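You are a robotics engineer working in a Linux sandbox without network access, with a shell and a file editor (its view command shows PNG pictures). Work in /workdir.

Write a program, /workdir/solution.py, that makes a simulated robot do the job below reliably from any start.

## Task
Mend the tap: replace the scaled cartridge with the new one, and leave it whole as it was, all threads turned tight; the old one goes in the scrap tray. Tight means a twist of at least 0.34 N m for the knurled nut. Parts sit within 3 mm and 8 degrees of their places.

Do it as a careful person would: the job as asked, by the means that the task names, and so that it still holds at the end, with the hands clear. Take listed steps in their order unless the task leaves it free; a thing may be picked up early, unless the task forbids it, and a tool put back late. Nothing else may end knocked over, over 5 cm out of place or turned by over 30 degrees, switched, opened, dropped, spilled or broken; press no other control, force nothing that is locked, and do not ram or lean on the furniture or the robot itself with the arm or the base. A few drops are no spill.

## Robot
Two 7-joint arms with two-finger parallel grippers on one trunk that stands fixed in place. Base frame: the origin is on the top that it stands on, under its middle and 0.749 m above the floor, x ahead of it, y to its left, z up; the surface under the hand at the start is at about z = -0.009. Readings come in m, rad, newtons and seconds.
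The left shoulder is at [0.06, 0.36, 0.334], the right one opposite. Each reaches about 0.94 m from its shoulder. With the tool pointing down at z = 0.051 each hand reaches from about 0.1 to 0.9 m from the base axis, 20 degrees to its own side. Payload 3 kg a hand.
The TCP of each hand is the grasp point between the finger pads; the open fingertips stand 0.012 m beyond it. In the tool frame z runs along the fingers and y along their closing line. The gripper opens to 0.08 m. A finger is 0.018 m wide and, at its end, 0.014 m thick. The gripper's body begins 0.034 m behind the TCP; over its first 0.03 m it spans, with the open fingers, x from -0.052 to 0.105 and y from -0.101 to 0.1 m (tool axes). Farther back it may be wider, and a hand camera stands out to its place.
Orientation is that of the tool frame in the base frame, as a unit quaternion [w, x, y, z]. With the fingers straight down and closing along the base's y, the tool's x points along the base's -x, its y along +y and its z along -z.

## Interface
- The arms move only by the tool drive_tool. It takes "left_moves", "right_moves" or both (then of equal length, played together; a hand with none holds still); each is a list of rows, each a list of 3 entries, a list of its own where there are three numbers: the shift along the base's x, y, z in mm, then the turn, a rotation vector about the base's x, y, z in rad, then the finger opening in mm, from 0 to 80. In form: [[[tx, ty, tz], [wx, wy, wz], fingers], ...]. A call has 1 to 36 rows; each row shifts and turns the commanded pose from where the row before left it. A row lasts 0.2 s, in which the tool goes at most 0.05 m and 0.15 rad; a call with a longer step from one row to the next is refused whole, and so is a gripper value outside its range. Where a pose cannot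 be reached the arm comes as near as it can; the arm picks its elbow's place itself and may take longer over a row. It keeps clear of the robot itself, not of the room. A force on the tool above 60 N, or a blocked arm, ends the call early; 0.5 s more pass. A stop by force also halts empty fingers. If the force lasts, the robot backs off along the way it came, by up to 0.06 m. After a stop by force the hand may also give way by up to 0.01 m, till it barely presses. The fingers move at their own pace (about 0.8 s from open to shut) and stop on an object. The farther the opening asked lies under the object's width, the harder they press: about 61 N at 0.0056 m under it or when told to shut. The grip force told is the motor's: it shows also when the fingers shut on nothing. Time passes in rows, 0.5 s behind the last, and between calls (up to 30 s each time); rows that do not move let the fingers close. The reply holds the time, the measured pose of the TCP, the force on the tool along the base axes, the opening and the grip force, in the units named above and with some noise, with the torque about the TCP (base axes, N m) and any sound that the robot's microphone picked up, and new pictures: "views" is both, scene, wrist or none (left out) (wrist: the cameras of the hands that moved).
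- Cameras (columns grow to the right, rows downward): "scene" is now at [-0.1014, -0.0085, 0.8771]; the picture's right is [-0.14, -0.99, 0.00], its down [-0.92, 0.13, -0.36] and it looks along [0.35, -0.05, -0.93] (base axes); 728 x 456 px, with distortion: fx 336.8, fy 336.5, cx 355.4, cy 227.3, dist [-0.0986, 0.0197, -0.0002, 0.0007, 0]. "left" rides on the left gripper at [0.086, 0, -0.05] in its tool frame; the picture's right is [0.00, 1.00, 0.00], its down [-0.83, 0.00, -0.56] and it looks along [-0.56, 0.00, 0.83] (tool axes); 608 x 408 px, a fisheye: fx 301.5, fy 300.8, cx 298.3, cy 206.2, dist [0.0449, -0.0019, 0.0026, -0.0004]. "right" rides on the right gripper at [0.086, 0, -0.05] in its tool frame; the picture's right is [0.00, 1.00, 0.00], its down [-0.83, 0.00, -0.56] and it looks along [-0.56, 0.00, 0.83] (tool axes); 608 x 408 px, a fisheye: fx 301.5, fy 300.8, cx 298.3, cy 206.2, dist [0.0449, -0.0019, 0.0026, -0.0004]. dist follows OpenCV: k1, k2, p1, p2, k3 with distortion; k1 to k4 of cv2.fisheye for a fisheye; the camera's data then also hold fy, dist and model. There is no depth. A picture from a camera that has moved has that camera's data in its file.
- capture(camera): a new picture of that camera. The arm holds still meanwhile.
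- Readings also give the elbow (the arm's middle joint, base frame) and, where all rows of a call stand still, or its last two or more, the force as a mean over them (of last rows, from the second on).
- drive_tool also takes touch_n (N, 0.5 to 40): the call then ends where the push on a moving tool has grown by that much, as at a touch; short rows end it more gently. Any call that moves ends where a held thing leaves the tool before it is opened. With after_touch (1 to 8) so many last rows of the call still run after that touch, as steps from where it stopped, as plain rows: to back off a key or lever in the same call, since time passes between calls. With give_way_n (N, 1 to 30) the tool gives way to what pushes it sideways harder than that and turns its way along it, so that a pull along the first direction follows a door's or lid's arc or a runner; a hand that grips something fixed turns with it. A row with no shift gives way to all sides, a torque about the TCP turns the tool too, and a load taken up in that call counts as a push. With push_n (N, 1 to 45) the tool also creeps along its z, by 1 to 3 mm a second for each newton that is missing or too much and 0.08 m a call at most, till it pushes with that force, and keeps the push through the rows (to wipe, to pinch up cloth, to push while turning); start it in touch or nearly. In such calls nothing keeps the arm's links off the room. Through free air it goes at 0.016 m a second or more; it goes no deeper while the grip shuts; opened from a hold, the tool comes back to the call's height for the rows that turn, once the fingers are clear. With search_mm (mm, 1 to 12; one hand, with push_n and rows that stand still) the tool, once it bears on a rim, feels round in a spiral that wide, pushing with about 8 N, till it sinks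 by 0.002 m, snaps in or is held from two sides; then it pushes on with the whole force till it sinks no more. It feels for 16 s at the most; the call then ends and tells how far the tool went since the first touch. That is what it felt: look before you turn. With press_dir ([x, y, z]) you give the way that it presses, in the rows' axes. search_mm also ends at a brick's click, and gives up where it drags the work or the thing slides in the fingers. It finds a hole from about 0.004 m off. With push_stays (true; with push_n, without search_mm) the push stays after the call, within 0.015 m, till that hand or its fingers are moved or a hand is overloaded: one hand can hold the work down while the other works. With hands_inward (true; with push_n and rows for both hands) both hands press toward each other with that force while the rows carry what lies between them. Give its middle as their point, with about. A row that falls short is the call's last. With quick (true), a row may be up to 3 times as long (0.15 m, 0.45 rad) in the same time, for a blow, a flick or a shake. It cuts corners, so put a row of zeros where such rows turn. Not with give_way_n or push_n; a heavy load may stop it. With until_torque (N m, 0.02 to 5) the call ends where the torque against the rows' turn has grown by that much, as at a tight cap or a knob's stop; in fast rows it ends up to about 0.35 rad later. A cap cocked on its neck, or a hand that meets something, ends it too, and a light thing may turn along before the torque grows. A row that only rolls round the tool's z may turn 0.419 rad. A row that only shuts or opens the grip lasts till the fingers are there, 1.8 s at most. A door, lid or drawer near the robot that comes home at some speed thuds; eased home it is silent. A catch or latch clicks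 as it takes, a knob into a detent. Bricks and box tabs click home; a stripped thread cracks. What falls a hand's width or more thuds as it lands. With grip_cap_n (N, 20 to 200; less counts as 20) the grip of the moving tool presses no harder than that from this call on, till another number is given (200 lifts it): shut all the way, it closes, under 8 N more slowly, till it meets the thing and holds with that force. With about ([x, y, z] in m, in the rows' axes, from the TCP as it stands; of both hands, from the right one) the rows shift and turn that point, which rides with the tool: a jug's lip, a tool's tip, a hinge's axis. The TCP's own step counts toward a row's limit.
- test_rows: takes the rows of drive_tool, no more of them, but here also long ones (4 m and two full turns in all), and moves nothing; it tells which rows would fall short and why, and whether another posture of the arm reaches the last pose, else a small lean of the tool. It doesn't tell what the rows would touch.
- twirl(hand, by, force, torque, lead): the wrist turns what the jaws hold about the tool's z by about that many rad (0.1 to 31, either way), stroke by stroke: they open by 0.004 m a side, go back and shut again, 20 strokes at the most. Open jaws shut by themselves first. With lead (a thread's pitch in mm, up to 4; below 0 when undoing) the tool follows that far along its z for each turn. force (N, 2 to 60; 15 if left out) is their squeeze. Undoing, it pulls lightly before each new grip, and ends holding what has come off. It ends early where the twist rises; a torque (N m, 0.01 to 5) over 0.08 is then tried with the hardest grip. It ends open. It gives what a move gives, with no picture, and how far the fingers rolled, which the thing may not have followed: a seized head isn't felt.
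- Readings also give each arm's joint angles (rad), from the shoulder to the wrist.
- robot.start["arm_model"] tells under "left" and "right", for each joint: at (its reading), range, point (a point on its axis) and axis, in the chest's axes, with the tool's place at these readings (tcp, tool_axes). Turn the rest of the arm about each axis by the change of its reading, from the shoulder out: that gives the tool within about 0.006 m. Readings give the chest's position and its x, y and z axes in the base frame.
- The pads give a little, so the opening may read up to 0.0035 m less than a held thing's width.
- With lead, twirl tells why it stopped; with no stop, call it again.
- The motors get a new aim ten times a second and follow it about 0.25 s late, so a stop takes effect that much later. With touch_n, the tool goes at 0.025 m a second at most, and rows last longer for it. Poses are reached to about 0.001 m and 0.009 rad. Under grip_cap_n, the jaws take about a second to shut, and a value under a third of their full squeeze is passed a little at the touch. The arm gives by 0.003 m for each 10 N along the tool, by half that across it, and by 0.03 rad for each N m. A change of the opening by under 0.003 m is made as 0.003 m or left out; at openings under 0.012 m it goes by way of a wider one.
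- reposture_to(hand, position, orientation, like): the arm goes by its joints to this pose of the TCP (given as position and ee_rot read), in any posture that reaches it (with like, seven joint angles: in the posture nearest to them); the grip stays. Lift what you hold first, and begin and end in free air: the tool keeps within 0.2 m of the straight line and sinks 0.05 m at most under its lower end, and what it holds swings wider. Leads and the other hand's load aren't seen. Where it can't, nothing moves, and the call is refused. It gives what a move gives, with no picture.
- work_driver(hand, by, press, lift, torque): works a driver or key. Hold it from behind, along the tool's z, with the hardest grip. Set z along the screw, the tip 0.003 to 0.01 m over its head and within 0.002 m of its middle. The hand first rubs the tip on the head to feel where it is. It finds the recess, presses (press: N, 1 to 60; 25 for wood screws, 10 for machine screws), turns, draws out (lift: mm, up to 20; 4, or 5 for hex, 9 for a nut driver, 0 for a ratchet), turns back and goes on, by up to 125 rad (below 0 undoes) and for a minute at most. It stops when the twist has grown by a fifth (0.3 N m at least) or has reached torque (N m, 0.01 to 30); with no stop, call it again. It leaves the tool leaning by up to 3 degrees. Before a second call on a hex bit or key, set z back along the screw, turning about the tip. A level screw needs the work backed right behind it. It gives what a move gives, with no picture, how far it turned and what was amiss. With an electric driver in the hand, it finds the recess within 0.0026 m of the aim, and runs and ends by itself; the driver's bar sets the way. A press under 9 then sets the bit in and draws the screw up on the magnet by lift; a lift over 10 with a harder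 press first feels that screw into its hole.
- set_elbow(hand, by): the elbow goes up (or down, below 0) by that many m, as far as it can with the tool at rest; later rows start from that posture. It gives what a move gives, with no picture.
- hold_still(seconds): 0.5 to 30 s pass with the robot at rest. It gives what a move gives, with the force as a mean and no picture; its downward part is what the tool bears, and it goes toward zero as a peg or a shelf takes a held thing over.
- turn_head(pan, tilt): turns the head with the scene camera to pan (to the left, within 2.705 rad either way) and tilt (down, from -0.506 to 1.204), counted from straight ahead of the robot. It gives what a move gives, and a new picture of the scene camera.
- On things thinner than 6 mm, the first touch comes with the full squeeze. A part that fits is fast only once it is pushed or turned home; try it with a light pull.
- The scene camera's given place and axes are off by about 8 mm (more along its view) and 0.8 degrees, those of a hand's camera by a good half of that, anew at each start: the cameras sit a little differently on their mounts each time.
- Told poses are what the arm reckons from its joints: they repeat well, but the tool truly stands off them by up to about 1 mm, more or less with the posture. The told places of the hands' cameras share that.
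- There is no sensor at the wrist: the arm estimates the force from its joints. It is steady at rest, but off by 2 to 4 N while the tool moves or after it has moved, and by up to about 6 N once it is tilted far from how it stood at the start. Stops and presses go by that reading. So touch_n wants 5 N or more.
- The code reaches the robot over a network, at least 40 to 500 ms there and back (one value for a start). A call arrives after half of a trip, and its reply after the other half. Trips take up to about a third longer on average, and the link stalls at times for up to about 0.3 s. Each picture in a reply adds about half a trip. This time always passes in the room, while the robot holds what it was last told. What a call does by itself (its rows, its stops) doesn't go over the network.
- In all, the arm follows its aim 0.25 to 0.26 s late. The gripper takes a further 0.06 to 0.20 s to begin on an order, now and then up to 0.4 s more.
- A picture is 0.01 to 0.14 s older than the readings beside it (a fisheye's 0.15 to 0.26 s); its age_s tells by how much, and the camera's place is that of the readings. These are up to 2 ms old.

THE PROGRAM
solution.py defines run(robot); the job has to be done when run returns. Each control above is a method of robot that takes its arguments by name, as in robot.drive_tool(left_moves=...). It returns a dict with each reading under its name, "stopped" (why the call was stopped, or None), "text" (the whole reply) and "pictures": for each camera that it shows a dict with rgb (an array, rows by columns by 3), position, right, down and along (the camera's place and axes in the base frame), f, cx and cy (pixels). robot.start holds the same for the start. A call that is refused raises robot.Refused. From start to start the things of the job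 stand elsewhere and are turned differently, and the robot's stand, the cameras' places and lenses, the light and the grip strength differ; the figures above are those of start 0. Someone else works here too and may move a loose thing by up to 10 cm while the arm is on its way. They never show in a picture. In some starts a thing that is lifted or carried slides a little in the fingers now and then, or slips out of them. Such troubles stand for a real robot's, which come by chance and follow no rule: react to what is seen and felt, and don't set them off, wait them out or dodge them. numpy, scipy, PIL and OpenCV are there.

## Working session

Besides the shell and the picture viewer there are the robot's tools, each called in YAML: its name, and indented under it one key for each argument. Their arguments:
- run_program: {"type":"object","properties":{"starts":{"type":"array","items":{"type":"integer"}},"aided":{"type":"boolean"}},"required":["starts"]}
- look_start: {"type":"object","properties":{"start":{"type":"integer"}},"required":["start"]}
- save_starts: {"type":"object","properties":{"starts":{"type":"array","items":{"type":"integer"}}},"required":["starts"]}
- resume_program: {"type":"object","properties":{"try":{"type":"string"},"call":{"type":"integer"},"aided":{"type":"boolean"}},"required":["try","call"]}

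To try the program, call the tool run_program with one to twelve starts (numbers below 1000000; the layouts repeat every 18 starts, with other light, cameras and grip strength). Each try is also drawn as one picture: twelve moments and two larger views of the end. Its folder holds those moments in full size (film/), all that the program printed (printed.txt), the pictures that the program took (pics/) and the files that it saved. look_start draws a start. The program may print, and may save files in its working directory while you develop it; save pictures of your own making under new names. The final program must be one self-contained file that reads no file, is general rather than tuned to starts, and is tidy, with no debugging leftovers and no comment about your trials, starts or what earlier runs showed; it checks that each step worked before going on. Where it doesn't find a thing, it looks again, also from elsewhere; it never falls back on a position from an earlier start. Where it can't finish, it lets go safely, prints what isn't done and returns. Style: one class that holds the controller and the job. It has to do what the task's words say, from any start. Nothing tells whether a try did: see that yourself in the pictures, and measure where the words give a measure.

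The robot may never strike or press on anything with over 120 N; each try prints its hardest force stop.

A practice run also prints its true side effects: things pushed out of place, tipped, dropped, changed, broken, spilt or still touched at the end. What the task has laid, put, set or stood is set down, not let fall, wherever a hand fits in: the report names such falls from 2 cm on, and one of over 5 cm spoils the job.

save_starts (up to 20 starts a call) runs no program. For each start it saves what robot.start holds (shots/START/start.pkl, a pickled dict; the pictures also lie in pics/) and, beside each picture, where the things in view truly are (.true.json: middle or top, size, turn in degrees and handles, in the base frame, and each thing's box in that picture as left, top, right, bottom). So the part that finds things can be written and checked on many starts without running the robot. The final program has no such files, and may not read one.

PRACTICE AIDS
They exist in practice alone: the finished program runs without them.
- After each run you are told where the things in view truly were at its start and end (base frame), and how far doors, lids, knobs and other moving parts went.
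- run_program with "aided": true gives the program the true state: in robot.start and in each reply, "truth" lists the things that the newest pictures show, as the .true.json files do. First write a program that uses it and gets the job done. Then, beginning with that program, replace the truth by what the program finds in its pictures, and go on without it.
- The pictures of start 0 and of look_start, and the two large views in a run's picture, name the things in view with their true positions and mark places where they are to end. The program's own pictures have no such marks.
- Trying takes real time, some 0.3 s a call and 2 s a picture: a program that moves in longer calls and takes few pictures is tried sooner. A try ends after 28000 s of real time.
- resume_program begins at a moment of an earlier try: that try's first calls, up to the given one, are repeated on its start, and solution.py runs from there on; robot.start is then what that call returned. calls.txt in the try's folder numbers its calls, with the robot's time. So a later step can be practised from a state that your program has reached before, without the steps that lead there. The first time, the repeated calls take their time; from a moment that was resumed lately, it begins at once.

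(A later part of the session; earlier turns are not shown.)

```bash
cd /workdir && cat src/e_job.py | sed -n 1,420p
```

```text
# ---------------------------------------------------------------- the job

class TapMender:
    """Works with the right hand. A step that goes wrong raises RuntimeError and is tried again."""

    def __init__(self, robot):
        self.robot = robot
        self.reading = robot.start
        self.sounds = ""
        self.opening = 80.0
        self.mount = CAMERA_MOUNT
        self.sightings = []
        self.site = self.tray = self.leaflet = self.wall = self.top = self.room = None
        self.scale = 1.12
        self.parts = parts_at(self.scale)
        self.lever, self.dome, self.ring, self.nut, self.old, self.new = self.parts
        for part in self.parts:
            part.pose, part.where = None, "lost" if part is self.new else "tap"
        self.held = self.grip = None
        self.attempt = 0

    def work(self):
        steps = [("find and measure the tap", self.survey),
                 ("take the lever off", lambda: self.bring(self.lever, "table")),
                 ("take the dome cover off", lambda: self.bring(self.dome, "table")),
                 ("measure the open tap", self.measure_open_tap),
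                 ("take the stop ring off", lambda: self.bring(self.ring, "table")),
                 ("take the knurled nut off", lambda: self.bring(self.nut, "table")),
                 ("put the old cartridge in the scrap tray", lambda: self.bring(self.old, "tray")),
                 ("put the new cartridge in", lambda: self.bring(self.new, "tap")),
                 ("screw the knurled nut tight", lambda: self.bring(self.nut, "tap")),
                 ("put the stop ring on", lambda: self.bring(self.ring, "tap")),
                 ("press the dome cover on", lambda: self.bring(self.dome, "tap")),
                 ("put the lever on", lambda: self.bring(self.lever, "tap"))]
        while steps and self.manage(*steps[0]):
            steps.pop(0)
        if not self.manage("take the hand clear", self.withdraw):
            steps.append(("take the hand clear", None))
        for name, _ in steps:
            print("Not done:", name)

    def manage(self, name, step):
        """Tries a step till it has worked, and tells whether it did."""
        for self.attempt in range(12):
            try:
                step()
            except (RuntimeError, self.robot.Refused) as trouble:
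                print("Trouble:", trouble)
            else:
                print("Done:", name)
                return True
        return False

    # ------------------------------------------------------------ moving

    def measured(self, hand="right"):
        w, x, y, z = self.reading[hand + "_ee_rot"]
        return pose(1000 * np.array(self.reading[hand + "_position"]), Rotation.from_quat([x, y, z, w]).as_rotvec())

    def width(self):
        return 1000 * self.reading["right_gripper_width"]

    def drive(self, rows, **options):
        """Plays the rows and tells whether they ran to their end."""
        complete = True
        while rows and complete:
            self.reading = self.robot.drive_tool(right_moves=rows[:36], **options)
            self.opening, rows = rows[:36][-1][2], rows[36:]
            self.sounds += str(self.reading.get("heard", ""))
            complete = not self.reading["stopped"] and "out of reach" not in self.reading["text"]
        if self.held:
            part = self.held
            part.pose = self.measured() @ self.grip.in_hand
            if self.width() < 0.85 * self.grip.width - 3 or "left the tool" in str(self.reading["stopped"]):
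                self.let_go(part)
                raise RuntimeError(f"the {part.name} slipped out of the fingers")
        return complete

    def move(self, target, step=35.0, **options):
        return self.drive(rows_of(line(self.measured(), target, step), self.opening), **options)

    def rise(self, height, step=12.0):
        if height > 0 and not self.move(raised(self.measured(), height), step):
            raise RuntimeError("the hand was stopped on its way up")

    def set_fingers(self, opening, **options):
        self.drive(screw_rows(0, 0, opening), **options)

    def lower(self, target, beyond=0.0, step=3.0):
        """Goes down till it touches, at most so far beyond the target; gives the height left over the target."""
        gap = np.inf
        for _ in range(4):
            self.move(raised(target, -beyond), step, touch_n=6)
            before, gap = gap, self.measured()[2, 3] - target[2, 3]
            if gap < 1.5 or gap > before - 0.5:
                break
        return gap

    def obstacles(self, without=()):
        """All that stands round the hand, as one shape in the base frame."""
        things = [(scaled(BOARD + BODY, self.scale), self.site), (TRAY, self.tray), (LEAFLET, self.leaflet),
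                  (WALL, self.wall)]
        things += [(part.shape, part.pose) for part in self.parts
                   if part.where not in ("hand", "lost") and not any(part is other for other in without)]
        return ROBOT + [solid for shape, place in things if place is not None for solid in placed(shape, place)]

    def is_clear(self, path, opening, margin, without=(), load=True):
        """Whether hand, wrist and load keep that far from everything, and the hand's body from the table."""
        shape = self.obstacles(without)
        tips = skin(fingers(opening) + (placed(self.held.shape, self.grip.in_hand) if self.held and load else []))
        for tool in path:
            if (apply(tool, HAND_SKIN)[:, 2].min() < self.site[2, 3] + 5
                    or distance(shape, apply(tool, np.r_[HAND_SKIN, tips])).min() < margin
                    or distance(shape[len(ROBOT):], forearm_of(tool)).min() < 70):
                return False
        return True

    def can_follow(self, path):
        coarse = [path[index] for index in np.unique(np.linspace(0, len(path) - 1, 36).round().astype(int))]
        return "every row is in reach" in self.robot.test_rows(right_moves=rows_of(coarse, self.opening))["text"]

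    def hub(self, height, roll=0.0):
        """The pose of the tool that high over the table on the tap's axis."""
        return tool_pose(self.site[:3, 3] + height * UP, easy_heading(self.site[:3, 3]) + roll)

    def arches(self, start, target):
        """Ways from over the start to over the target: ever higher ones, straight or by way of the tap."""
        hub = self.hub(280)
        if apart(start, target) < 30:
            yield [start, target]
        for height, via in ((135, []), (200, []), (260, []), (135, [hub]), (260, [hub]), (340, []), (420, [hub])):
            yield [raised(tool, max(self.site[2, 3] + height - tool[2, 3], 0)) for tool in (start, *via, target)]

    def travel(self, target, opening=None, onward=()):
        """Goes to the target by a clear way, if there is one from which the arm also reaches the onward poses."""
        if not all(within_reach(tool) for tool in (target, *onward)):
            return False
        start, span = self.measured(), max(self.width(), opening or 0)
        for way in self.arches(start, target):
            if self.is_clear(line(target, way[-1], 18), span, 2) and all(
                    self.is_clear(line(a, b, 18)[1:], span, 13 if apart(a, b) > 30 else 3) for a, b in zip(way, way[1:])):
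                path = [start] + path_through([start, *way, target])
                if self.can_follow(path + path_through([target, *onward]) + [(target, *onward)[-1]]):
                    if not self.drive(rows_of(path, self.opening if opening is None else opening)):
                        raise RuntimeError("the arm was stopped on its way")
                    return True
        return False

    def align_arm(self, hand, swing):
        """Turns the shoulder to that angle and sets the elbow in line with it; the tool keeps its place."""
        _, _, _, elbow, _, wrist, roll = self.reading[hand + "_joint angles"]
        self.reading = self.robot.reposture_to(
            hand=hand, position=self.reading[hand + "_position"], orientation=self.reading[hand + "_ee_rot"],
            like=[float(swing), 0, 0, elbow, 0, wrist, roll])

    def straighten_arm(self):
        """Aligns the arm high over the tap if its elbow has drifted aside."""
        if not self.held and abs(self.reading["right_joint angles"][2]) > 0.6 and self.travel(self.hub(380)):
            self.align_arm("right", bearing_of(self.site[:3, 3]))

    def awkwardness(self, tool):
        """How far the wrist is rolled from the wished roll, which is another at each attempt."""
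        return abs(roll_of(tool) - (-0.3, 0.6, -1.1)[self.attempt % 3])

    def park_left_arm(self):
        if self.measured("left")[1, 3] < 750:
            stations = [self.measured("left"), tool_pose((350, 700, 450), 0.8), tool_pose((20, 820, 450), 1.6),
                        tool_pose((-280, 770, 450), 2.2)]
            rows = rows_of(path_through(stations), 80)
            for index in range(0, len(rows), 36):
                self.reading = self.robot.drive_tool(left_moves=rows[index:index + 36])
            self.align_arm("left", -2.3)
        if self.measured("left")[1, 3] < 600:
            raise RuntimeError("the left arm did not get out of the way")

    def withdraw(self):
        """Sets down what the hand still holds, at worst right where it is, and takes the hand up."""
        if self.held and self.attempt < 6:
            self.bring(self.held, "table")
        elif self.held:
            self.lower(raised(self.measured(), self.site[2, 3] - self.measured()[2, 3]))
            self.let_go(self.held)
        self.rise(320 - self.measured()[2, 3])

    # ------------------------------------------------------------ measuring the tap

    def look(self):
        self.drive(screw_rows(0, 0, self.opening), views="wrist")
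        view = view_of(self.reading["pictures"]["right"])
        view.tool = view.camera @ inverse(CAMERA_MOUNT)
        view.tool[:3, 3] = self.measured()[:3, 3]
        view.camera, view.opening = view.tool @ self.mount, self.width()
        view.usable[silhouette(view, placed(fingers(view.opening), view.tool), 2)] = 0
        return view

    def look_from_head(self):
        """A view by the head's camera, which turns for each further attempt."""
        if self.attempt:
            self.robot.turn_head(pan=(-0.4, 0, 0.4)[self.attempt % 3], tilt=1.1)
        return view_of(self.robot.capture(camera="scene")["pictures"]["scene"])

    def survey(self):
        """Finds the things roughly from the head, then measures the tap with the hand's camera."""
        self.park_left_arm()
        self.mount = find_mount(self.look(), self.width())
        if self.site is not None:
            self.travel(tool_pose((540, -300, 420), 0))
        scene = self.look_from_head()
        board, self.leaflet = find_board(table_map(scene, 15)), find_leaflet(table_map(scene, -5))
        if board is None or self.leaflet is None:
            raise RuntimeError("the tap and its leaflet are not to be seen")
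        places = [board @ pose((0, 0, -5), (0, 0, yaw)) @ pose((-10, 0, 0)) for yaw in np.radians(range(0, 360, 4))]
        _, rough = match(scene, scaled(WHOLE_TAP, 1.04), places, [(40, 0, 0), (0, 40, 0)])
        self.place_tap(rough, 1.12)
        self.measure_whole_tap()
        seen, _ = fit_pose([scene], scaled(WHOLE_TAP, self.scale), raised(rough, self.site[2, 3] - rough[2, 3]),
                           (8, 8, 0.1, 0.001, 0.001, 0.05))
        scene.camera = shifted(scene.camera, self.site[:3, 3] - seen[:3, 3])
        self.map_table(scene)

    def place_tap(self, site, scale):
        self.site, self.scale = site, scale
        for part, sized in zip(self.parts, parts_at(scale)):
            vars(part).update(vars(sized))
            if part.where in ("tap", "lost"):
                part.pose = raised(site, part.seat)

    def views_of_tap(self, height, rolls):
        for roll in rolls:
            if self.travel(self.hub(175 * self.scale + height, roll), 80):
                yield self.look()

    def refine_tap(self, reaches):
        mount, site, scale, support = calibrate(self.sightings, self.mount, self.site, self.scale, reaches)
        if support < 0.35:
            raise RuntimeError("the tap's edges don't show where they should")
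        self.mount = mount
        self.place_tap(site, scale)

    def measure_whole_tap(self):
        for view in self.views_of_tap(70, np.roll((-1.7, -0.8, 0.6), self.attempt)):
            places = [turned(self.site, (yaw + flip) * UP) for yaw in np.radians(range(-8, 9, 2)) for flip in (0, np.pi)]
            finds = ((*match(view, scaled(WHOLE_TAP, scale), places, [(32, 0, 0), (0, 32, 0)]), scale)
                     for scale in np.arange(0.93, 1.18, 0.03))
            score, site, scale = best_of(finds)
            if score > 0.3:
                break
        else:
            raise RuntimeError("the hand's camera does not find the tap")
        self.place_tap(site, scale)
        self.sightings = []
        for view in itertools.chain([view], self.views_of_tap(45, (-0.9, 0.3, 1.4))):
            self.sightings.append((view, WHOLE_TAP))
            self.refine_tap((9, 5, 3, 2))

    def measure_open_tap(self):
        """Measures again, now that the matt parts show the tap's axis."""
        self.sightings += [(view, OPEN_TAP) for view in self.views_of_tap(18, (-1.6, 1.5))]
        self.refine_tap((4, 2.5, 2))

    def map_table(self, scene):
        """Notes where leaflet, wall, tray and new cartridge stand, and how much room there is at each spot."""
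        table = table_map(scene, self.site[2, 3])
        leaflet = find_leaflet(table)
        self.leaflet = raised(self.leaflet if leaflet is None else leaflet, self.site[2, 3])
        self.room = MAP_STEP * cv2.distanceTransform(cv2.medianBlur(table.bare.astype(np.uint8), 3), cv2.DIST_L2, 5)
        self.top, self.wall = find_table(self.room)
        if not self.spot_tray(scene):
            self.search_tray()
        if not self.spot([self.new], scene) and not self.search(self.new):
            raise RuntimeError("the new cartridge is not to be seen")

    # ------------------------------------------------------------ finding the loose things

    def lookouts(self, near):
        """Views straight down on the table, first round a pose and then all over."""
        spots = sorted(grid((180, 400, 620), (-400, -100, 200)).reshape(-1, 2), key=lambda spot: aside(spot, near))
        for spot, roll in itertools.product([near[:2, 3], *spots], (-0.9, 0.9)):
            for height, pitch in ((270, 0.5), (270, 0), (400, 0.5)):
                point = np.array([*spot, height + 70.0])
                tool = tool_pose(point, easy_heading(point) + roll, pitch) @ pose(-CAMERA_MOUNT[:3, 3])
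                if self.travel(tool, None if self.held else 80):
                    yield self.look()
                    break

    def spot_tray(self, view):
        """Looks for the tray all over a view, and notes where it is."""
        rough = find_tray(table_map(view, self.site[2, 3] + 20))
        if rough is None:
            return False
        places = [turned(raised(rough, self.site[2, 3]), yaw * UP) for yaw in np.radians(range(0, 180, 4))]
        score, tray = best_of(match(view, scaled(TRAY_RIM, size), places, [(20, 0, 0), (0, 20, 0)]) for size in (0.97, 1.03))
        if score > 0.3:
            self.tray = tray
        return score > 0.3

    def search_tray(self):
        if not any(self.spot_tray(view) for view in self.lookouts(self.site if self.tray is None else self.tray)):
            raise RuntimeError("the scrap tray is not to be seen")

    def ground_at(self, point):
        """What lies under a point, and at what height."""
        table = self.site[2, 3]
        if distance(placed(scaled(BOARD[:1], self.scale), self.site), np.array([*point[:2], table + 9])) < 0:
            return "board", table + BOARD[0].high[2] * self.scale
        if self.tray is not None and distance(placed(TRAY_RIM, self.tray), np.array([*point[:2], table + 9])) < 0:
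            return "tray", table + 4
        return "table", table

    def fit_on_ground(self, part, view, point, reach):
        """How well the part fits the view when it rests within reach of the point, and in what pose."""
        foot, covers, finds = np.array([*point[:2], self.ground_at(point)[1]]), self.obstacles([part]), []
        for tumbled, rest in enumerate(part.rests if self.attempt else part.rests[:1]):
            period = 2 * np.pi if abs(rest[2, 2]) < 0.9 else part.period
            guesses = [pose(foot, yaw * UP) @ rest for yaw in heading_of(part.pose) + np.arange(0, period + 0.01, 0.15)]
            _, place = match(view, part.shape, guesses, [(reach, 0, 0), (0, reach, 0)], covers)
            _, place = match(view, part.shape, [place], [(8, 0, 0), (0, 8, 0)], covers)
            spread = (3, 3, 0.3, 0.003, 0.003, 0.1 if period else 0.001)
            merit, place = appraise(view, part, place, spread, covers, 0.05 * bool(tumbled))
            middle = apply(place, [part.middle])
            has_room = distance(covers, middle + 5 * UP)[0] > 3 and lookup(self.top, middle)[0]
            finds.append((merit * has_room, place))
        return best_of(finds)

    def fit_on_tap(self, part, view):
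        """How well the part fits the view in its seat, or else lodged over it, and in what pose."""
        seat, covers = pose(self.site[:3, 3] + part.seat * UP, heading_of(part.pose) * UP), self.obstacles([part])
        lodged = raised(seat, 18)
        cases, finds = [([seat], [7 * UP], (0.4, 0.4, 2, 0.02, 0.02, 0.05), 0),
                        ([lodged], np.diag([4, 4, 14]), (1.5, 1.5, 2, 0.06, 0.06, 0.05), 0.12)], []
        if self.attempt:
            tilted = [turned(lodged, turn, apply(lodged, part.middle * 0.45))
                      for lean in (0.15, 0.3, 0.5, 0.7, 0.9, 1.1) for turn in circle(lean, 0, int(35 * lean))[0]]
            cases.append((tilted, np.diag([8, 8, 12]), (2, 2, 2, 0.1, 0.1, 0.1), 0.14))
        for places, ways, spread, doubt in cases:
            _, place = match(view, part.shape, places, ways, covers)
            merit, place = appraise(view, part, place, spread, covers, doubt)
            finds.append((merit, raised(place, max(seat[2, 3] - place[2, 3], 0))))
        return best_of(finds)

    def sight(self, part, view):
        """Looks for a part close to where it is thought to be, and notes where it is."""
        if part.where == "tap":
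            merit, place = self.fit_on_tap(part, view)
        else:
            merit, place = self.fit_on_ground(part, view, middle_of(part), 16)
        if merit > 0.3:
            part.pose = place
        return merit > 0.3

    def spot(self, parts, view, wanted=lambda point: True, least=0.34):
        """Tries the parts on whatever unknown the view shows at wanted points, and notes the one that fits."""
        known = self.obstacles() + (placed(self.held.shape, self.held.pose) if self.held else [])
        points = filter(wanted, clutter(view, known, self.top, self.site[2, 3]))
        finds = [(*self.fit_on_ground(part, view, point, 30), part)
                 for point in itertools.islice(points, 6) for part in parts]
        finds = [(merit, place, part) for merit, place, part in finds
                 if merit > least and (part.where == "lost" or apart(place, part.pose) > 10)]
        if finds:
            _, place, part = best_of(finds)
            part.pose, part.where = place, self.ground_at(apply(place, part.middle))[0]
        return bool(finds)

    def spot_newcomer(self, view, place, handled):
        """Whether one of the other waiting parts has come to stand near a place."""
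        others = [part for part in self.parts if part.where == "table" and part is not handled]
        return self.spot([part for part in others if apart(part.pose, place) < 210], view,
                         lambda point: aside(point, place) < 100, 0.45)

    def search(self, part, wanted=lambda point: True):
        return any(self.spot([part], view, wanted) for view in self.lookouts(part.pose))

    def check_grip(self, view):
        """Measures whether the held part has slid along the fingers or shifted and turned between them."""
        part, tool = self.held, view.tool
        start, (x, y, z) = tool @ self.grip.in_hand, tool[:3, :3].T
        leaning = [turned(start, angle * y, tool[:3, 3]) for angle in np.radians(range(-24, 25, 3))]
        finds = []
        for places, ways, spread, doubt in (([start], [z], (0.3, 0.3, 0.3, 0.002, 0.002, 0.002), 0),
                                            ([start], [11 * z], (0.3, 0.3, 2, 0.002, 0.002, 0.002), 0.05),
                                            (leaning, [9 * x, 9 * z], (2, 0.3, 2, 0.005, 0.05, 0.002), 0.22)):
            score, place = match(view, part.shape, places, ways)
            place, support = fit_pose([view], part.shape, place, spread, frame=tool)
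            if len(ways) == 1:
                place = shifted(start, z * (z @ (place[:3, 3] - start[:3, 3])) * (doubt > 0))
            finds.append(((score + support) / 2 - doubt, place))
        part.pose = best_of(finds)[1]
        self.grip.in_hand = inverse(tool) @ part.pose

    # ------------------------------------------------------------ handling

    def bring(self, part, goal):
        """Takes a part from wherever it is to the table, the tray or its seat in the tap."""
        self.straighten_arm()
        tried_often = self.held and self.attempt % 3 == 0
        if not self.held:
            self.grip = self.approach(part, goal)
            if self.grip:
                self.pick(part)
            elif part.where == goal == "tray":
                return
            else:
                self.pull_free(part)
                raise RuntimeError(f"the hand could not get at the {part.name}")
        self.lift_clear()
        if goal != "table" and (tried_often or not self.suits(part, goal, self.grip)):
            self.set_down(part, "table")
            raise RuntimeError(f"the {part.name} needs another grip")
        if goal == "tap":
            self.insert(part)
        else:
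            self.set_down(part, goal)

    def lowest_grip(self):
        """The height under which the palm would meet the cartridge's stem."""
        return self.site[2, 3] + STEM_TOP * self.scale - PALM + 1.2

    def over_tap(self):
        """The height at which a part's foot passes freely over the tap."""
        has_stem = "tap" in (self.old.where, self.new.where)
```

```bash
cd /workdir && cat src/e_job.py | sed -n 420,800p
```

```text
        has_stem = "tap" in (self.old.where, self.new.where)
        return self.site[2, 3] + (STEM_TOP if has_stem else BODY[1].z1) * self.scale + 18

    def tools_at(self, part, height):
        """Poses of the tool that have the part between the fingers at that height over its foot, the best first."""
        point, in_tap, options = apply(part.pose, height * UP), part.where == "tap" and is_upright(part), []
        if in_tap and aside(point, self.site) < 1.5:
            point[:2] = self.site[:2, 3]
        point[2] = max(point[2], self.lowest_grip() if in_tap else self.ground_at(point)[1] + FINGERTIP + 1.3)
        spins = part.spins if abs(part.pose[2, 2]) > np.cos(0.15) else (0, np.pi)
        pitches = (0,) if in_tap and part is not self.old else PITCHES
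        for (rank, spin), pitch in itertools.product(enumerate(spins), pitches):
            tool = tool_pose(point + dip_of(pitch) * UP, facing_of(part) + spin, pitch)
            lift = max(self.site[2, 3] + 5.5 - apply(tool, HAND_SKIN)[:, 2].min(), 0)
            if within_reach(tool) and lift <= (0 if is_upright(part) else 5):
                slant = np.pi - lean_of(inverse(tool) @ part.pose)
                change = np.linalg.norm(turn_between(self.measured(), tool))
                cost = 8 * slant + self.awkwardness(tool) + 0.5 * change + rank * (part is self.lever)
                options.append((cost, raised(tool, lift)))
        return [tool for _, tool in sorted(options, key=lambda option: option[0])]

    def grips(self, part):
        """Grips that would hold the part where it is and have room to get there, the best first."""
        stack = [other for other in self.parts if other.where == "tap"] if part.where == "tap" else [part]
        holds = part.holds[:1] if lean_of(part.pose) < 0.9 else part.holds[1:]
        for (play, margin), (height, width) in itertools.product(((24, 4), (11, 1)), holds):
            opening = min(width + play, 80)
            for tool in self.tools_at(part, height):
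                if self.is_clear(line(tool, raised(tool, 62), 15), opening, margin, stack):
                    yield Record(tool=tool, in_hand=inverse(tool) @ part.pose, width=width, opening=opening,
                                 square=is_upright(part))

    def go_above(self, part, goal):
        """Takes the open hand over a grip, if possible one that suits the goal; gives it, and whether it had to move."""
        suited = (grip for grip in self.grips(part) if self.suits(part, goal, grip))
        for grip in itertools.chain(suited, self.grips(part)):
            here, above = self.measured(), raised(grip.tool, 62)
            if apart(here, above) < 6 and np.linalg.norm(turn_between(here, above)) < 0.12:
                return grip, False
            if self.travel(above, grip.opening, [grip.tool]):
                return grip, True
        return None, False

    def approach(self, part, goal):
        """Brings the hand over a part till a fresh picture shows it right below; gives the grip, if there is one."""
        seen, empty = False, []

        def untried(point):
            return all(aside(point, place) > 25 for place in empty[1:])

        for _ in range(8):
            if part.where == "lost" and not (seen := self.search(part, untried)):
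                self.settle(part)
                raise RuntimeError(f"the {part.name} is not to be seen")
            grip, moved = self.go_above(part, goal)
            if seen and not moved:
                return grip
            view = self.look() if grip else next(self.lookouts(part.pose), None)
            seen = view and self.sight(part, view)
            if not seen:
                part.where = "lost"
                empty.append(pose(middle_of(part)))
                seen = view and self.spot([part], view, untried, 0.45)
            elif part.where != "tap":
                self.spot_newcomer(view, part.pose, part)
        raise RuntimeError(f"the {part.name} is not where it seemed to be")

    def pull_free(self, part):
        """Presses on a part with the shut fingers and drags it to where there is more room."""
        others, points = self.obstacles([part]), apply(part.pose, skin(part.shape, 4))
        crest = np.array([*apply(part.pose, part.middle * 0.6)[:2], points[:, 2].max() + FINGERTIP])
        least = min(distance(others, points).min(), 0) - 1
        shifts = [shift for length in (40, 80, 120) for shift in circle(length, 0, 24)[0]
                  if lookup(self.top, np.array([crest + shift]))[0]
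                  and distance(others, np.linspace(points, points + shift, 10)).min() > least]
        shifts.sort(key=lambda shift: np.linalg.norm(shift) / 4 - min(distance(others, crest + shift), 85))
        tools = (tool_pose(crest + dip_of(pitch) * UP, easy_heading(crest) + roll, pitch)
                 for pitch in PITCHES for roll in sorted(np.arange(-2.6, 2.7, 0.2), key=abs))
        tools = [tool for tool in tools if within_reach(tool) and self.is_clear([tool, raised(tool, 40)], 0, 2, [part])]
        for shift, tool in itertools.product(shifts, tools[:20]):
            way = [raised(tool, 40), tool, shifted(tool, shift), shifted(tool, shift + 40 * UP)]
            if self.is_clear(path_through(way), 0, 2, [part]) and self.travel(way[0], 0, way[1:]):
                self.lower(tool, beyond=6, step=2)
                start = self.measured()
                self.move(shifted(start, shift), 5, push_n=8, press_dir=[0, 0, -1])
                part.pose = shifted(part.pose, self.measured()[:3, 3] - start[:3, 3])
                self.settle(part)
                self.rise(40)
                return
        part.where = "lost"

    def pick(self, part):
        grip = self.grip
        self.opening = grip.opening
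        self.move(raised(grip.tool, 54))
        if self.lower(grip.tool) > (3 if grip.square else 6):
            self.rise(raised(grip.tool, 62)[2, 3] - self.measured()[2, 3])
            raise RuntimeError(f"the hand met something on its way down to the {part.name}")
        self.set_fingers(0, grip_cap_n=min(part.squeeze + 15 * self.attempt * (part.where == "tap"), 200))
        if not -5 < self.width() - grip.width < (3 if grip.square else 8):
            self.set_fingers(grip.opening)
            self.rise(62)
            part.where = "lost" if self.attempt % 2 else part.where
            raise RuntimeError(f"the fingers missed the {part.name}")
        if part is self.nut and part.where == "tap" and grip.tool[2, 3] < self.lowest_grip() + 6:
            part.pose = self.unscrew()
        self.take(part)

    def take(self, part):
        self.held, self.grip.in_hand, part.where = part, inverse(self.measured()) @ part.pose, "hand"
        self.rise(16, 4)

    def lift_clear(self):
        """Lifts the held part off its ground, or over the top of the tap if it is on or in that."""
        points = apply(self.held.pose, skin(self.held.shape))
        middle = points.mean(0)
        level = self.over_tap() if aside(middle, self.site) < 50 else self.ground_at(middle)[1] + 30
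        self.rise(level - points[:, 2].min())

    def settle(self, part):
        """Takes it that a part has come to rest right under the place where it last was."""
        point, rest = middle_of(part), min(part.rests, key=lambda rest: abs(lean_of(rest) - lean_of(part.pose)))
        if aside(point, self.site) < 30:
            part.where, height, rest = "tap", self.site[2, 3] + part.seat, pose()
        else:
            part.where, height = self.ground_at(point)
        part.pose = pose((*point[:2], height), (facing_of(part) if lean_of(rest) else heading_of(part.pose)) * UP) @ rest

    def let_go(self, part):
        self.held = None
        self.settle(part)
        self.set_fingers(gap_for(self.grip.width))

    def rock_loose(self, angle):
        """Presses a part that clings to the pads down where it stands, and rocks the slightly open hand on it."""
        gap, axis = self.grip.width + 8, self.measured()[:3, 1]
        self.set_fingers(gap)
        self.drive([[[0, 0, 0], (way * angle / 2 * axis).tolist(), gap] for way in (0, 0, 1, 1, -1, -1, -1, -1, 1, 1)],
                   push_n=20, press_dir=[0, 0, -1])

    def leave(self, part):
        """Lets go, sees that the part is free of both pads, and takes the hand up."""
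        for angle in (0.1, 0.15, 0.2, 0.2):
            self.let_go(part)
            seen = self.sight(part, self.look())
            if self.width() - self.grip.width - 2 * abs(apply(inverse(self.measured()), middle_of(part))[1]) > 7:
                break
            self.rock_loose(angle)
        else:
            self.set_fingers(0)
            self.take(part)
            raise RuntimeError(f"the {part.name} clings to the fingers")
        self.rise(62)
        if not self.sight(part, self.look()) and not seen:
            raise RuntimeError(f"the {part.name} is not where it was let go")

    def free_spots(self):
        """Points of the table where a part can wait; those near the tap with room for the arm come first."""
        points, room = MAP[::4, ::4].reshape(-1, 3) + self.site[2, 3] * UP, self.room[::4, ::4].ravel()
        room = np.minimum(room + 10, distance(self.obstacles(), points + 5 * UP))
        reach, left = (np.hypot(*(points - SHOULDER * [1, side, 1])[:, :2].T) for side in (1, -1))
        usable = (room > 50) & (reach > 365) & (reach < 690) & (left > 280) & (points[:, 0] > 170) & (points[:, 0] < 580)
        points, room, spots = points[usable], room[usable], []
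        forearms = np.reshape([forearm_of(tool_pose(point + 20 * UP, 0)) for point in points], (-1, 6, 3))
        leeway = distance(placed(LEAFLET, self.leaflet), forearms).min(1)
        cost = np.linalg.norm(points - self.site[:3, 3], axis=1) - 4 * np.minimum(room, 85) - 3 * np.minimum(leeway, 190)
        for point in points[np.argsort(cost)]:
            if all(np.linalg.norm(point - other) > 40 for other in spots):
                spots.append(point)
                yield point

    def stances(self, part, grip):
        """The poses near the origin in which the part can be put on the ground from this grip, upright ones first."""
        poses = (grounded(part.shape, tool_pose((0, 0, 0), 0, step / 20) @ grip.in_hand) for step in range(-21, 22))
        poses = [each for each in poses if apply(each @ inverse(grip.in_hand), HAND_SKIN)[:, 2].min() > 5.5]
        for rest in part.rests[:2]:
            misses = [abs(lean_of(each) - lean_of(rest)) for each in poses]
            if min(misses, default=1) < 0.36:
                yield poses[np.argmin(misses)]

    def places(self, part, goal, grip):
        """Poses at the goal in which the hand could leave the part from this grip, the best first."""
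        to_tool = inverse(grip.in_hand)

        def handiest(places):
            return sorted(places, key=lambda place: self.awkwardness(place @ to_tool))

        if goal == "tap":
            seats = (self.site @ pose(part.seat * UP, yaw * UP) for yaw in part.seatings)
            options = handiest(seat for seat in seats
                               if grip.square and to_tool[2, 2] < -0.97 and abs(roll_of(seat @ to_tool) + 0.3) < 2.2)
        else:
            spots = list(itertools.islice(self.free_spots(), 25)) if goal == "table" else apply(self.tray, TRAY_SPOTS)
            options = (place for stance in self.stances(part, grip) for spot in spots
                       for place in handiest(pose(spot, yaw * UP) @ stance for yaw in np.radians(range(0, 360, 20))))
        for place in options:
            tool = place @ to_tool
            margin, without = (4, self.parts) if goal == "tap" else (10, [part])
            if within_reach(tool) and within_reach(raised(tool, 62)) and self.is_clear(
                    line(tool, raised(tool, 62), 20), gap_for(grip.width), margin, without, goal != "tap"):
                yield place

    def suits(self, part, goal, grip):
        return next(self.places(part, goal, grip), None) is not None

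    def carry_over(self, goal, height):
        """Takes the held part that high over a place at the goal; gives the pose it is to stand in, and a view."""
        for place in itertools.islice(self.places(self.held, goal, self.grip), 60):
            tool = place @ inverse(self.grip.in_hand)
            if self.travel(raised(tool, height), onward=[tool]):
                view = self.look()
                self.check_grip(view)
                return place, view
        raise RuntimeError(f"the hand can't bring the {self.held.name} to the {goal} in this grip")

    def set_down(self, part, goal):
        place, view = self.carry_over(goal, 60)
        tray = self.tray
        if goal == "tray" and not self.spot_tray(view):
            self.search_tray()
        if apart(tray, self.tray) > 12 or self.spot_newcomer(view, place, part):
            raise RuntimeError(f"things stand otherwise than thought where the {part.name} was to go")
        tool = place @ inverse(self.grip.in_hand)
        if not self.travel(raised(tool, 50), onward=[tool]):
            raise RuntimeError(f"the {part.name} has turned too far in the fingers")
        self.lower(raised(tool, 14))
        if self.lower(tool, beyond=12, step=1.5) > min(9 + 4 * self.attempt, 19):
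            self.room = np.minimum(self.room, np.linalg.norm(MAP - place[:3, 3], axis=-1))
            self.rise(40)
            raise RuntimeError(f"something is in the way under the {part.name}")
        self.leave(part)
        if goal == "tray" and self.spot_tray(self.look()):
            part.where = self.ground_at(middle_of(part))[0]
        if part.where != goal or goal == "table" and not is_upright(part):
            raise RuntimeError(f"the {part.name} does not stand on the {goal}")

    def insert(self, part):
        """Takes the held part over the tap, feels it down into its seat and makes it fast."""
        lift = self.over_tap() - self.site[2, 3] - part.seat
        seat, _ = self.carry_over("tap", lift)
        landing = THREAD_LENGTH * self.scale if part is self.nut else 0
        tool = raised(turned(seat, next(part.twists) * UP), landing) @ inverse(self.grip.in_hand)
        if not self.suits(part, "tap", self.grip):
            raise RuntimeError(f"the {part.name} has turned too far in the fingers")
        self.sounds = ""
        self.move(raised(tool, lift - landing - 6))
        gap = self.lower(tool, beyond=min(3, tool[2, 3] - self.lowest_grip()), step=2)
        for _ in range(0 if "snap" in self.sounds else 3):
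            self.drive(screw_rows(0, 0, 0) * 3, push_n=part.push, search_mm=4, press_dir=[0, 0, -1])
            before, gap = gap, self.measured()[2, 3] - tool[2, 3]
            if gap < 2 or gap > before - 1:
                break
        if gap > 4:
            raise RuntimeError(f"the {part.name} stopped {gap:.0f} mm over its seat")
        twist = self.screw_on() if part is self.nut else None
        self.leave(part)
        if part.pose[2, 3] > seat[2, 3] + (4 if part is self.dome else 2.5):
            raise RuntimeError(f"the {part.name} is not down in its seat")
        if part.period and abs(wrapped(yaw_of(part.pose) - yaw_of(seat), part.period)) > np.radians(7):
            raise RuntimeError(f"the {part.name} sits turned")
        if part is self.nut:
            self.make_tight(twist)
        if part is self.dome and "snap" not in self.sounds:
            self.press_dome()

    def press_dome(self):
        """Presses on the dome cover with the fingertips till it snaps home."""
        top = self.site[:3, 3] + (self.dome.seat + DOME[-1].z1 * self.scale + FINGERTIP) * UP
        self.set_fingers(24 * self.scale)
        self.lower(tool_pose(top, heading_of(self.measured())), beyond=2, step=2)
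        for push in (25, 35, 45, 45):
            if "snap" not in self.sounds:
                self.drive(screw_rows(0, 0, self.opening) * 8, push_n=push, press_dir=[0, 0, -1])
        self.rise(50)
        if "snap" not in self.sounds:
            raise RuntimeError("the dome cover did not snap home")

    # ------------------------------------------------------------ the nut

    def stroke(self):
        """The headings between which the hand can turn the nut freely, and how far that takes it along."""
        point = np.array([*self.site[:2, 3], self.lowest_grip()])
        headings = easy_heading(point) + np.linspace(-1.75, 1.75, 15)
        runs = itertools.groupby(headings, lambda heading: self.is_clear([tool_pose(point, heading)], 70, 8, self.parts, False))
        widest = max((list(run) for free, run in runs if free), key=len, default=[])
        if len(widest) < 3:
            raise RuntimeError("there is no room to turn the nut")
        return widest[0], widest[-1], THREAD_PITCH * (widest[-1] - widest[0]) / (2 * np.pi)

    def shut_on_nut(self):
        self.set_fingers(0, grip_cap_n=self.nut.squeeze)
        if abs(self.width() - self.nut.width) > 3:
            self.set_fingers(gap_for(self.nut.width))
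            raise RuntimeError("the fingers missed the nut")

    def regrip_nut(self, heading, height):
        """Lets the nut go, turns the hand to the heading and grips again."""
        gap, tool = self.nut.width + 11, self.measured()
        grip = tool_pose((*self.site[:2, 3], self.lowest_grip() + height), heading)
        self.drive(screw_rows(0, 0, gap) + screw_rows(roll_of(grip) - roll_of(tool), grip[2, 3] - tool[2, 3] + 1, gap))
        self.move(grip)
        self.shut_on_nut()

    def strain_nut(self, way):
        """Turns the nut in small steps (way 1 undoes, -1 tightens); gives the twist that it bore."""
        def torque(angle, opening):
            self.drive(screw_rows(way * angle, 0, opening))
            return -way * self.reading["right_wrist_torque"][2]

        gap = self.nut.width + 11
        self.drive(screw_rows(0, 0, gap) + screw_rows(-0.4 * way, 0, gap, 0.14))
        idle = np.mean([torque(0.04, gap) for _ in range(4)])
        self.shut_on_nut()
        twists = [0, 0, 0]
        while len(twists) < 14 and max(twists) < 3 * TIGHT:
            twists.append(torque(0.05, 0) - idle)
        self.set_fingers(gap)
        return max(twists) if max(twists) >= 3 * TIGHT else np.mean(sorted(twists)[-3:])

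    def strain_nut_from_aside(self, way):
        """The same with a leaning hand, whose pads reach further down the nut; gives 0 if there is no room."""
        gap, point = self.nut.width + 11, self.site[:3, 3] + (STEM_TOP * self.scale - 47.5) * UP
        rolls = sorted(np.arange(-2.4, 2.5, 0.3), key=lambda roll: abs(roll - 0.6))
        for pitch, roll in itertools.product((1.0, -1.0), rolls):
            grip = tool_pose(point, easy_heading(point) + roll, pitch)
            sweep = [turned(grip, angle * UP) for angle in np.linspace(-0.4, 0.4, 7)]
            if (self.is_clear(sweep + line(grip, raised(grip, 80), 15), gap, 3, [self.nut, self.old, self.new])
                    and self.travel(raised(grip, 80), gap, [grip, *sweep])):
                twist = self.strain_nut(way) if self.lower(grip) < 4 else 0
                self.rise(80)
                return twist
        return 0

    def unscrew(self):
        """Turns the nut back, stroke by stroke, till it follows a light pull; gives its pose."""
        first, last, lead = self.stroke()
        for _ in range(int(1.6 * THREAD_LENGTH / lead)):
            self.regrip_nut(first, 0)
            self.drive(screw_rows(last - first, lead, 0, 0.3))
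            before = self.measured()[2, 3]
            self.drive(screw_rows(0, 3.5, 0))
            risen = self.measured()[2, 3] - before
            if risen > 2.5:
                return raised(self.site, self.nut.seat + THREAD_LENGTH * self.scale + risen)
            self.drive(screw_rows(0, -3.5, 0))
        self.set_fingers(gap_for(self.nut.width))
        self.rise(62)
        self.strain_nut_from_aside(1)
        raise RuntimeError("the nut has not come off")

    def screw_on(self):
        """Turns the nut down, stroke by stroke, till it stops; gives the twist that it bore."""
        self.held, self.nut.where = None, "tap"
        last, first, lead = self.stroke()
        for count in range(int(1.5 * THREAD_LENGTH / lead) + 1):
            self.regrip_nut(first, max(THREAD_LENGTH - count * lead, lead))
            free = self.drive(screw_rows(0, -1, 0) + screw_rows(last - first, -lead, 0, 0.12), until_torque=0.55)
            if free:
                self.drive(screw_rows(0, 1, 0))
            elif (twist := self.strain_nut(-1)) > TIGHT:
                return twist
        return self.strain_nut(-1)

    def make_tight(self, twist):
        """Tightens the nut further unless it has borne well over the twist asked for."""
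        if twist < 2.2 * TIGHT:
            twist = max(twist, self.strain_nut_from_aside(-1))
        if twist < 1.25 * TIGHT:
            raise RuntimeError(f"the nut bears only {twist:.2f} N m")
        print(f"The nut bears {twist:.2f} N m")


def run(robot):
    TapMender(robot).work()
```

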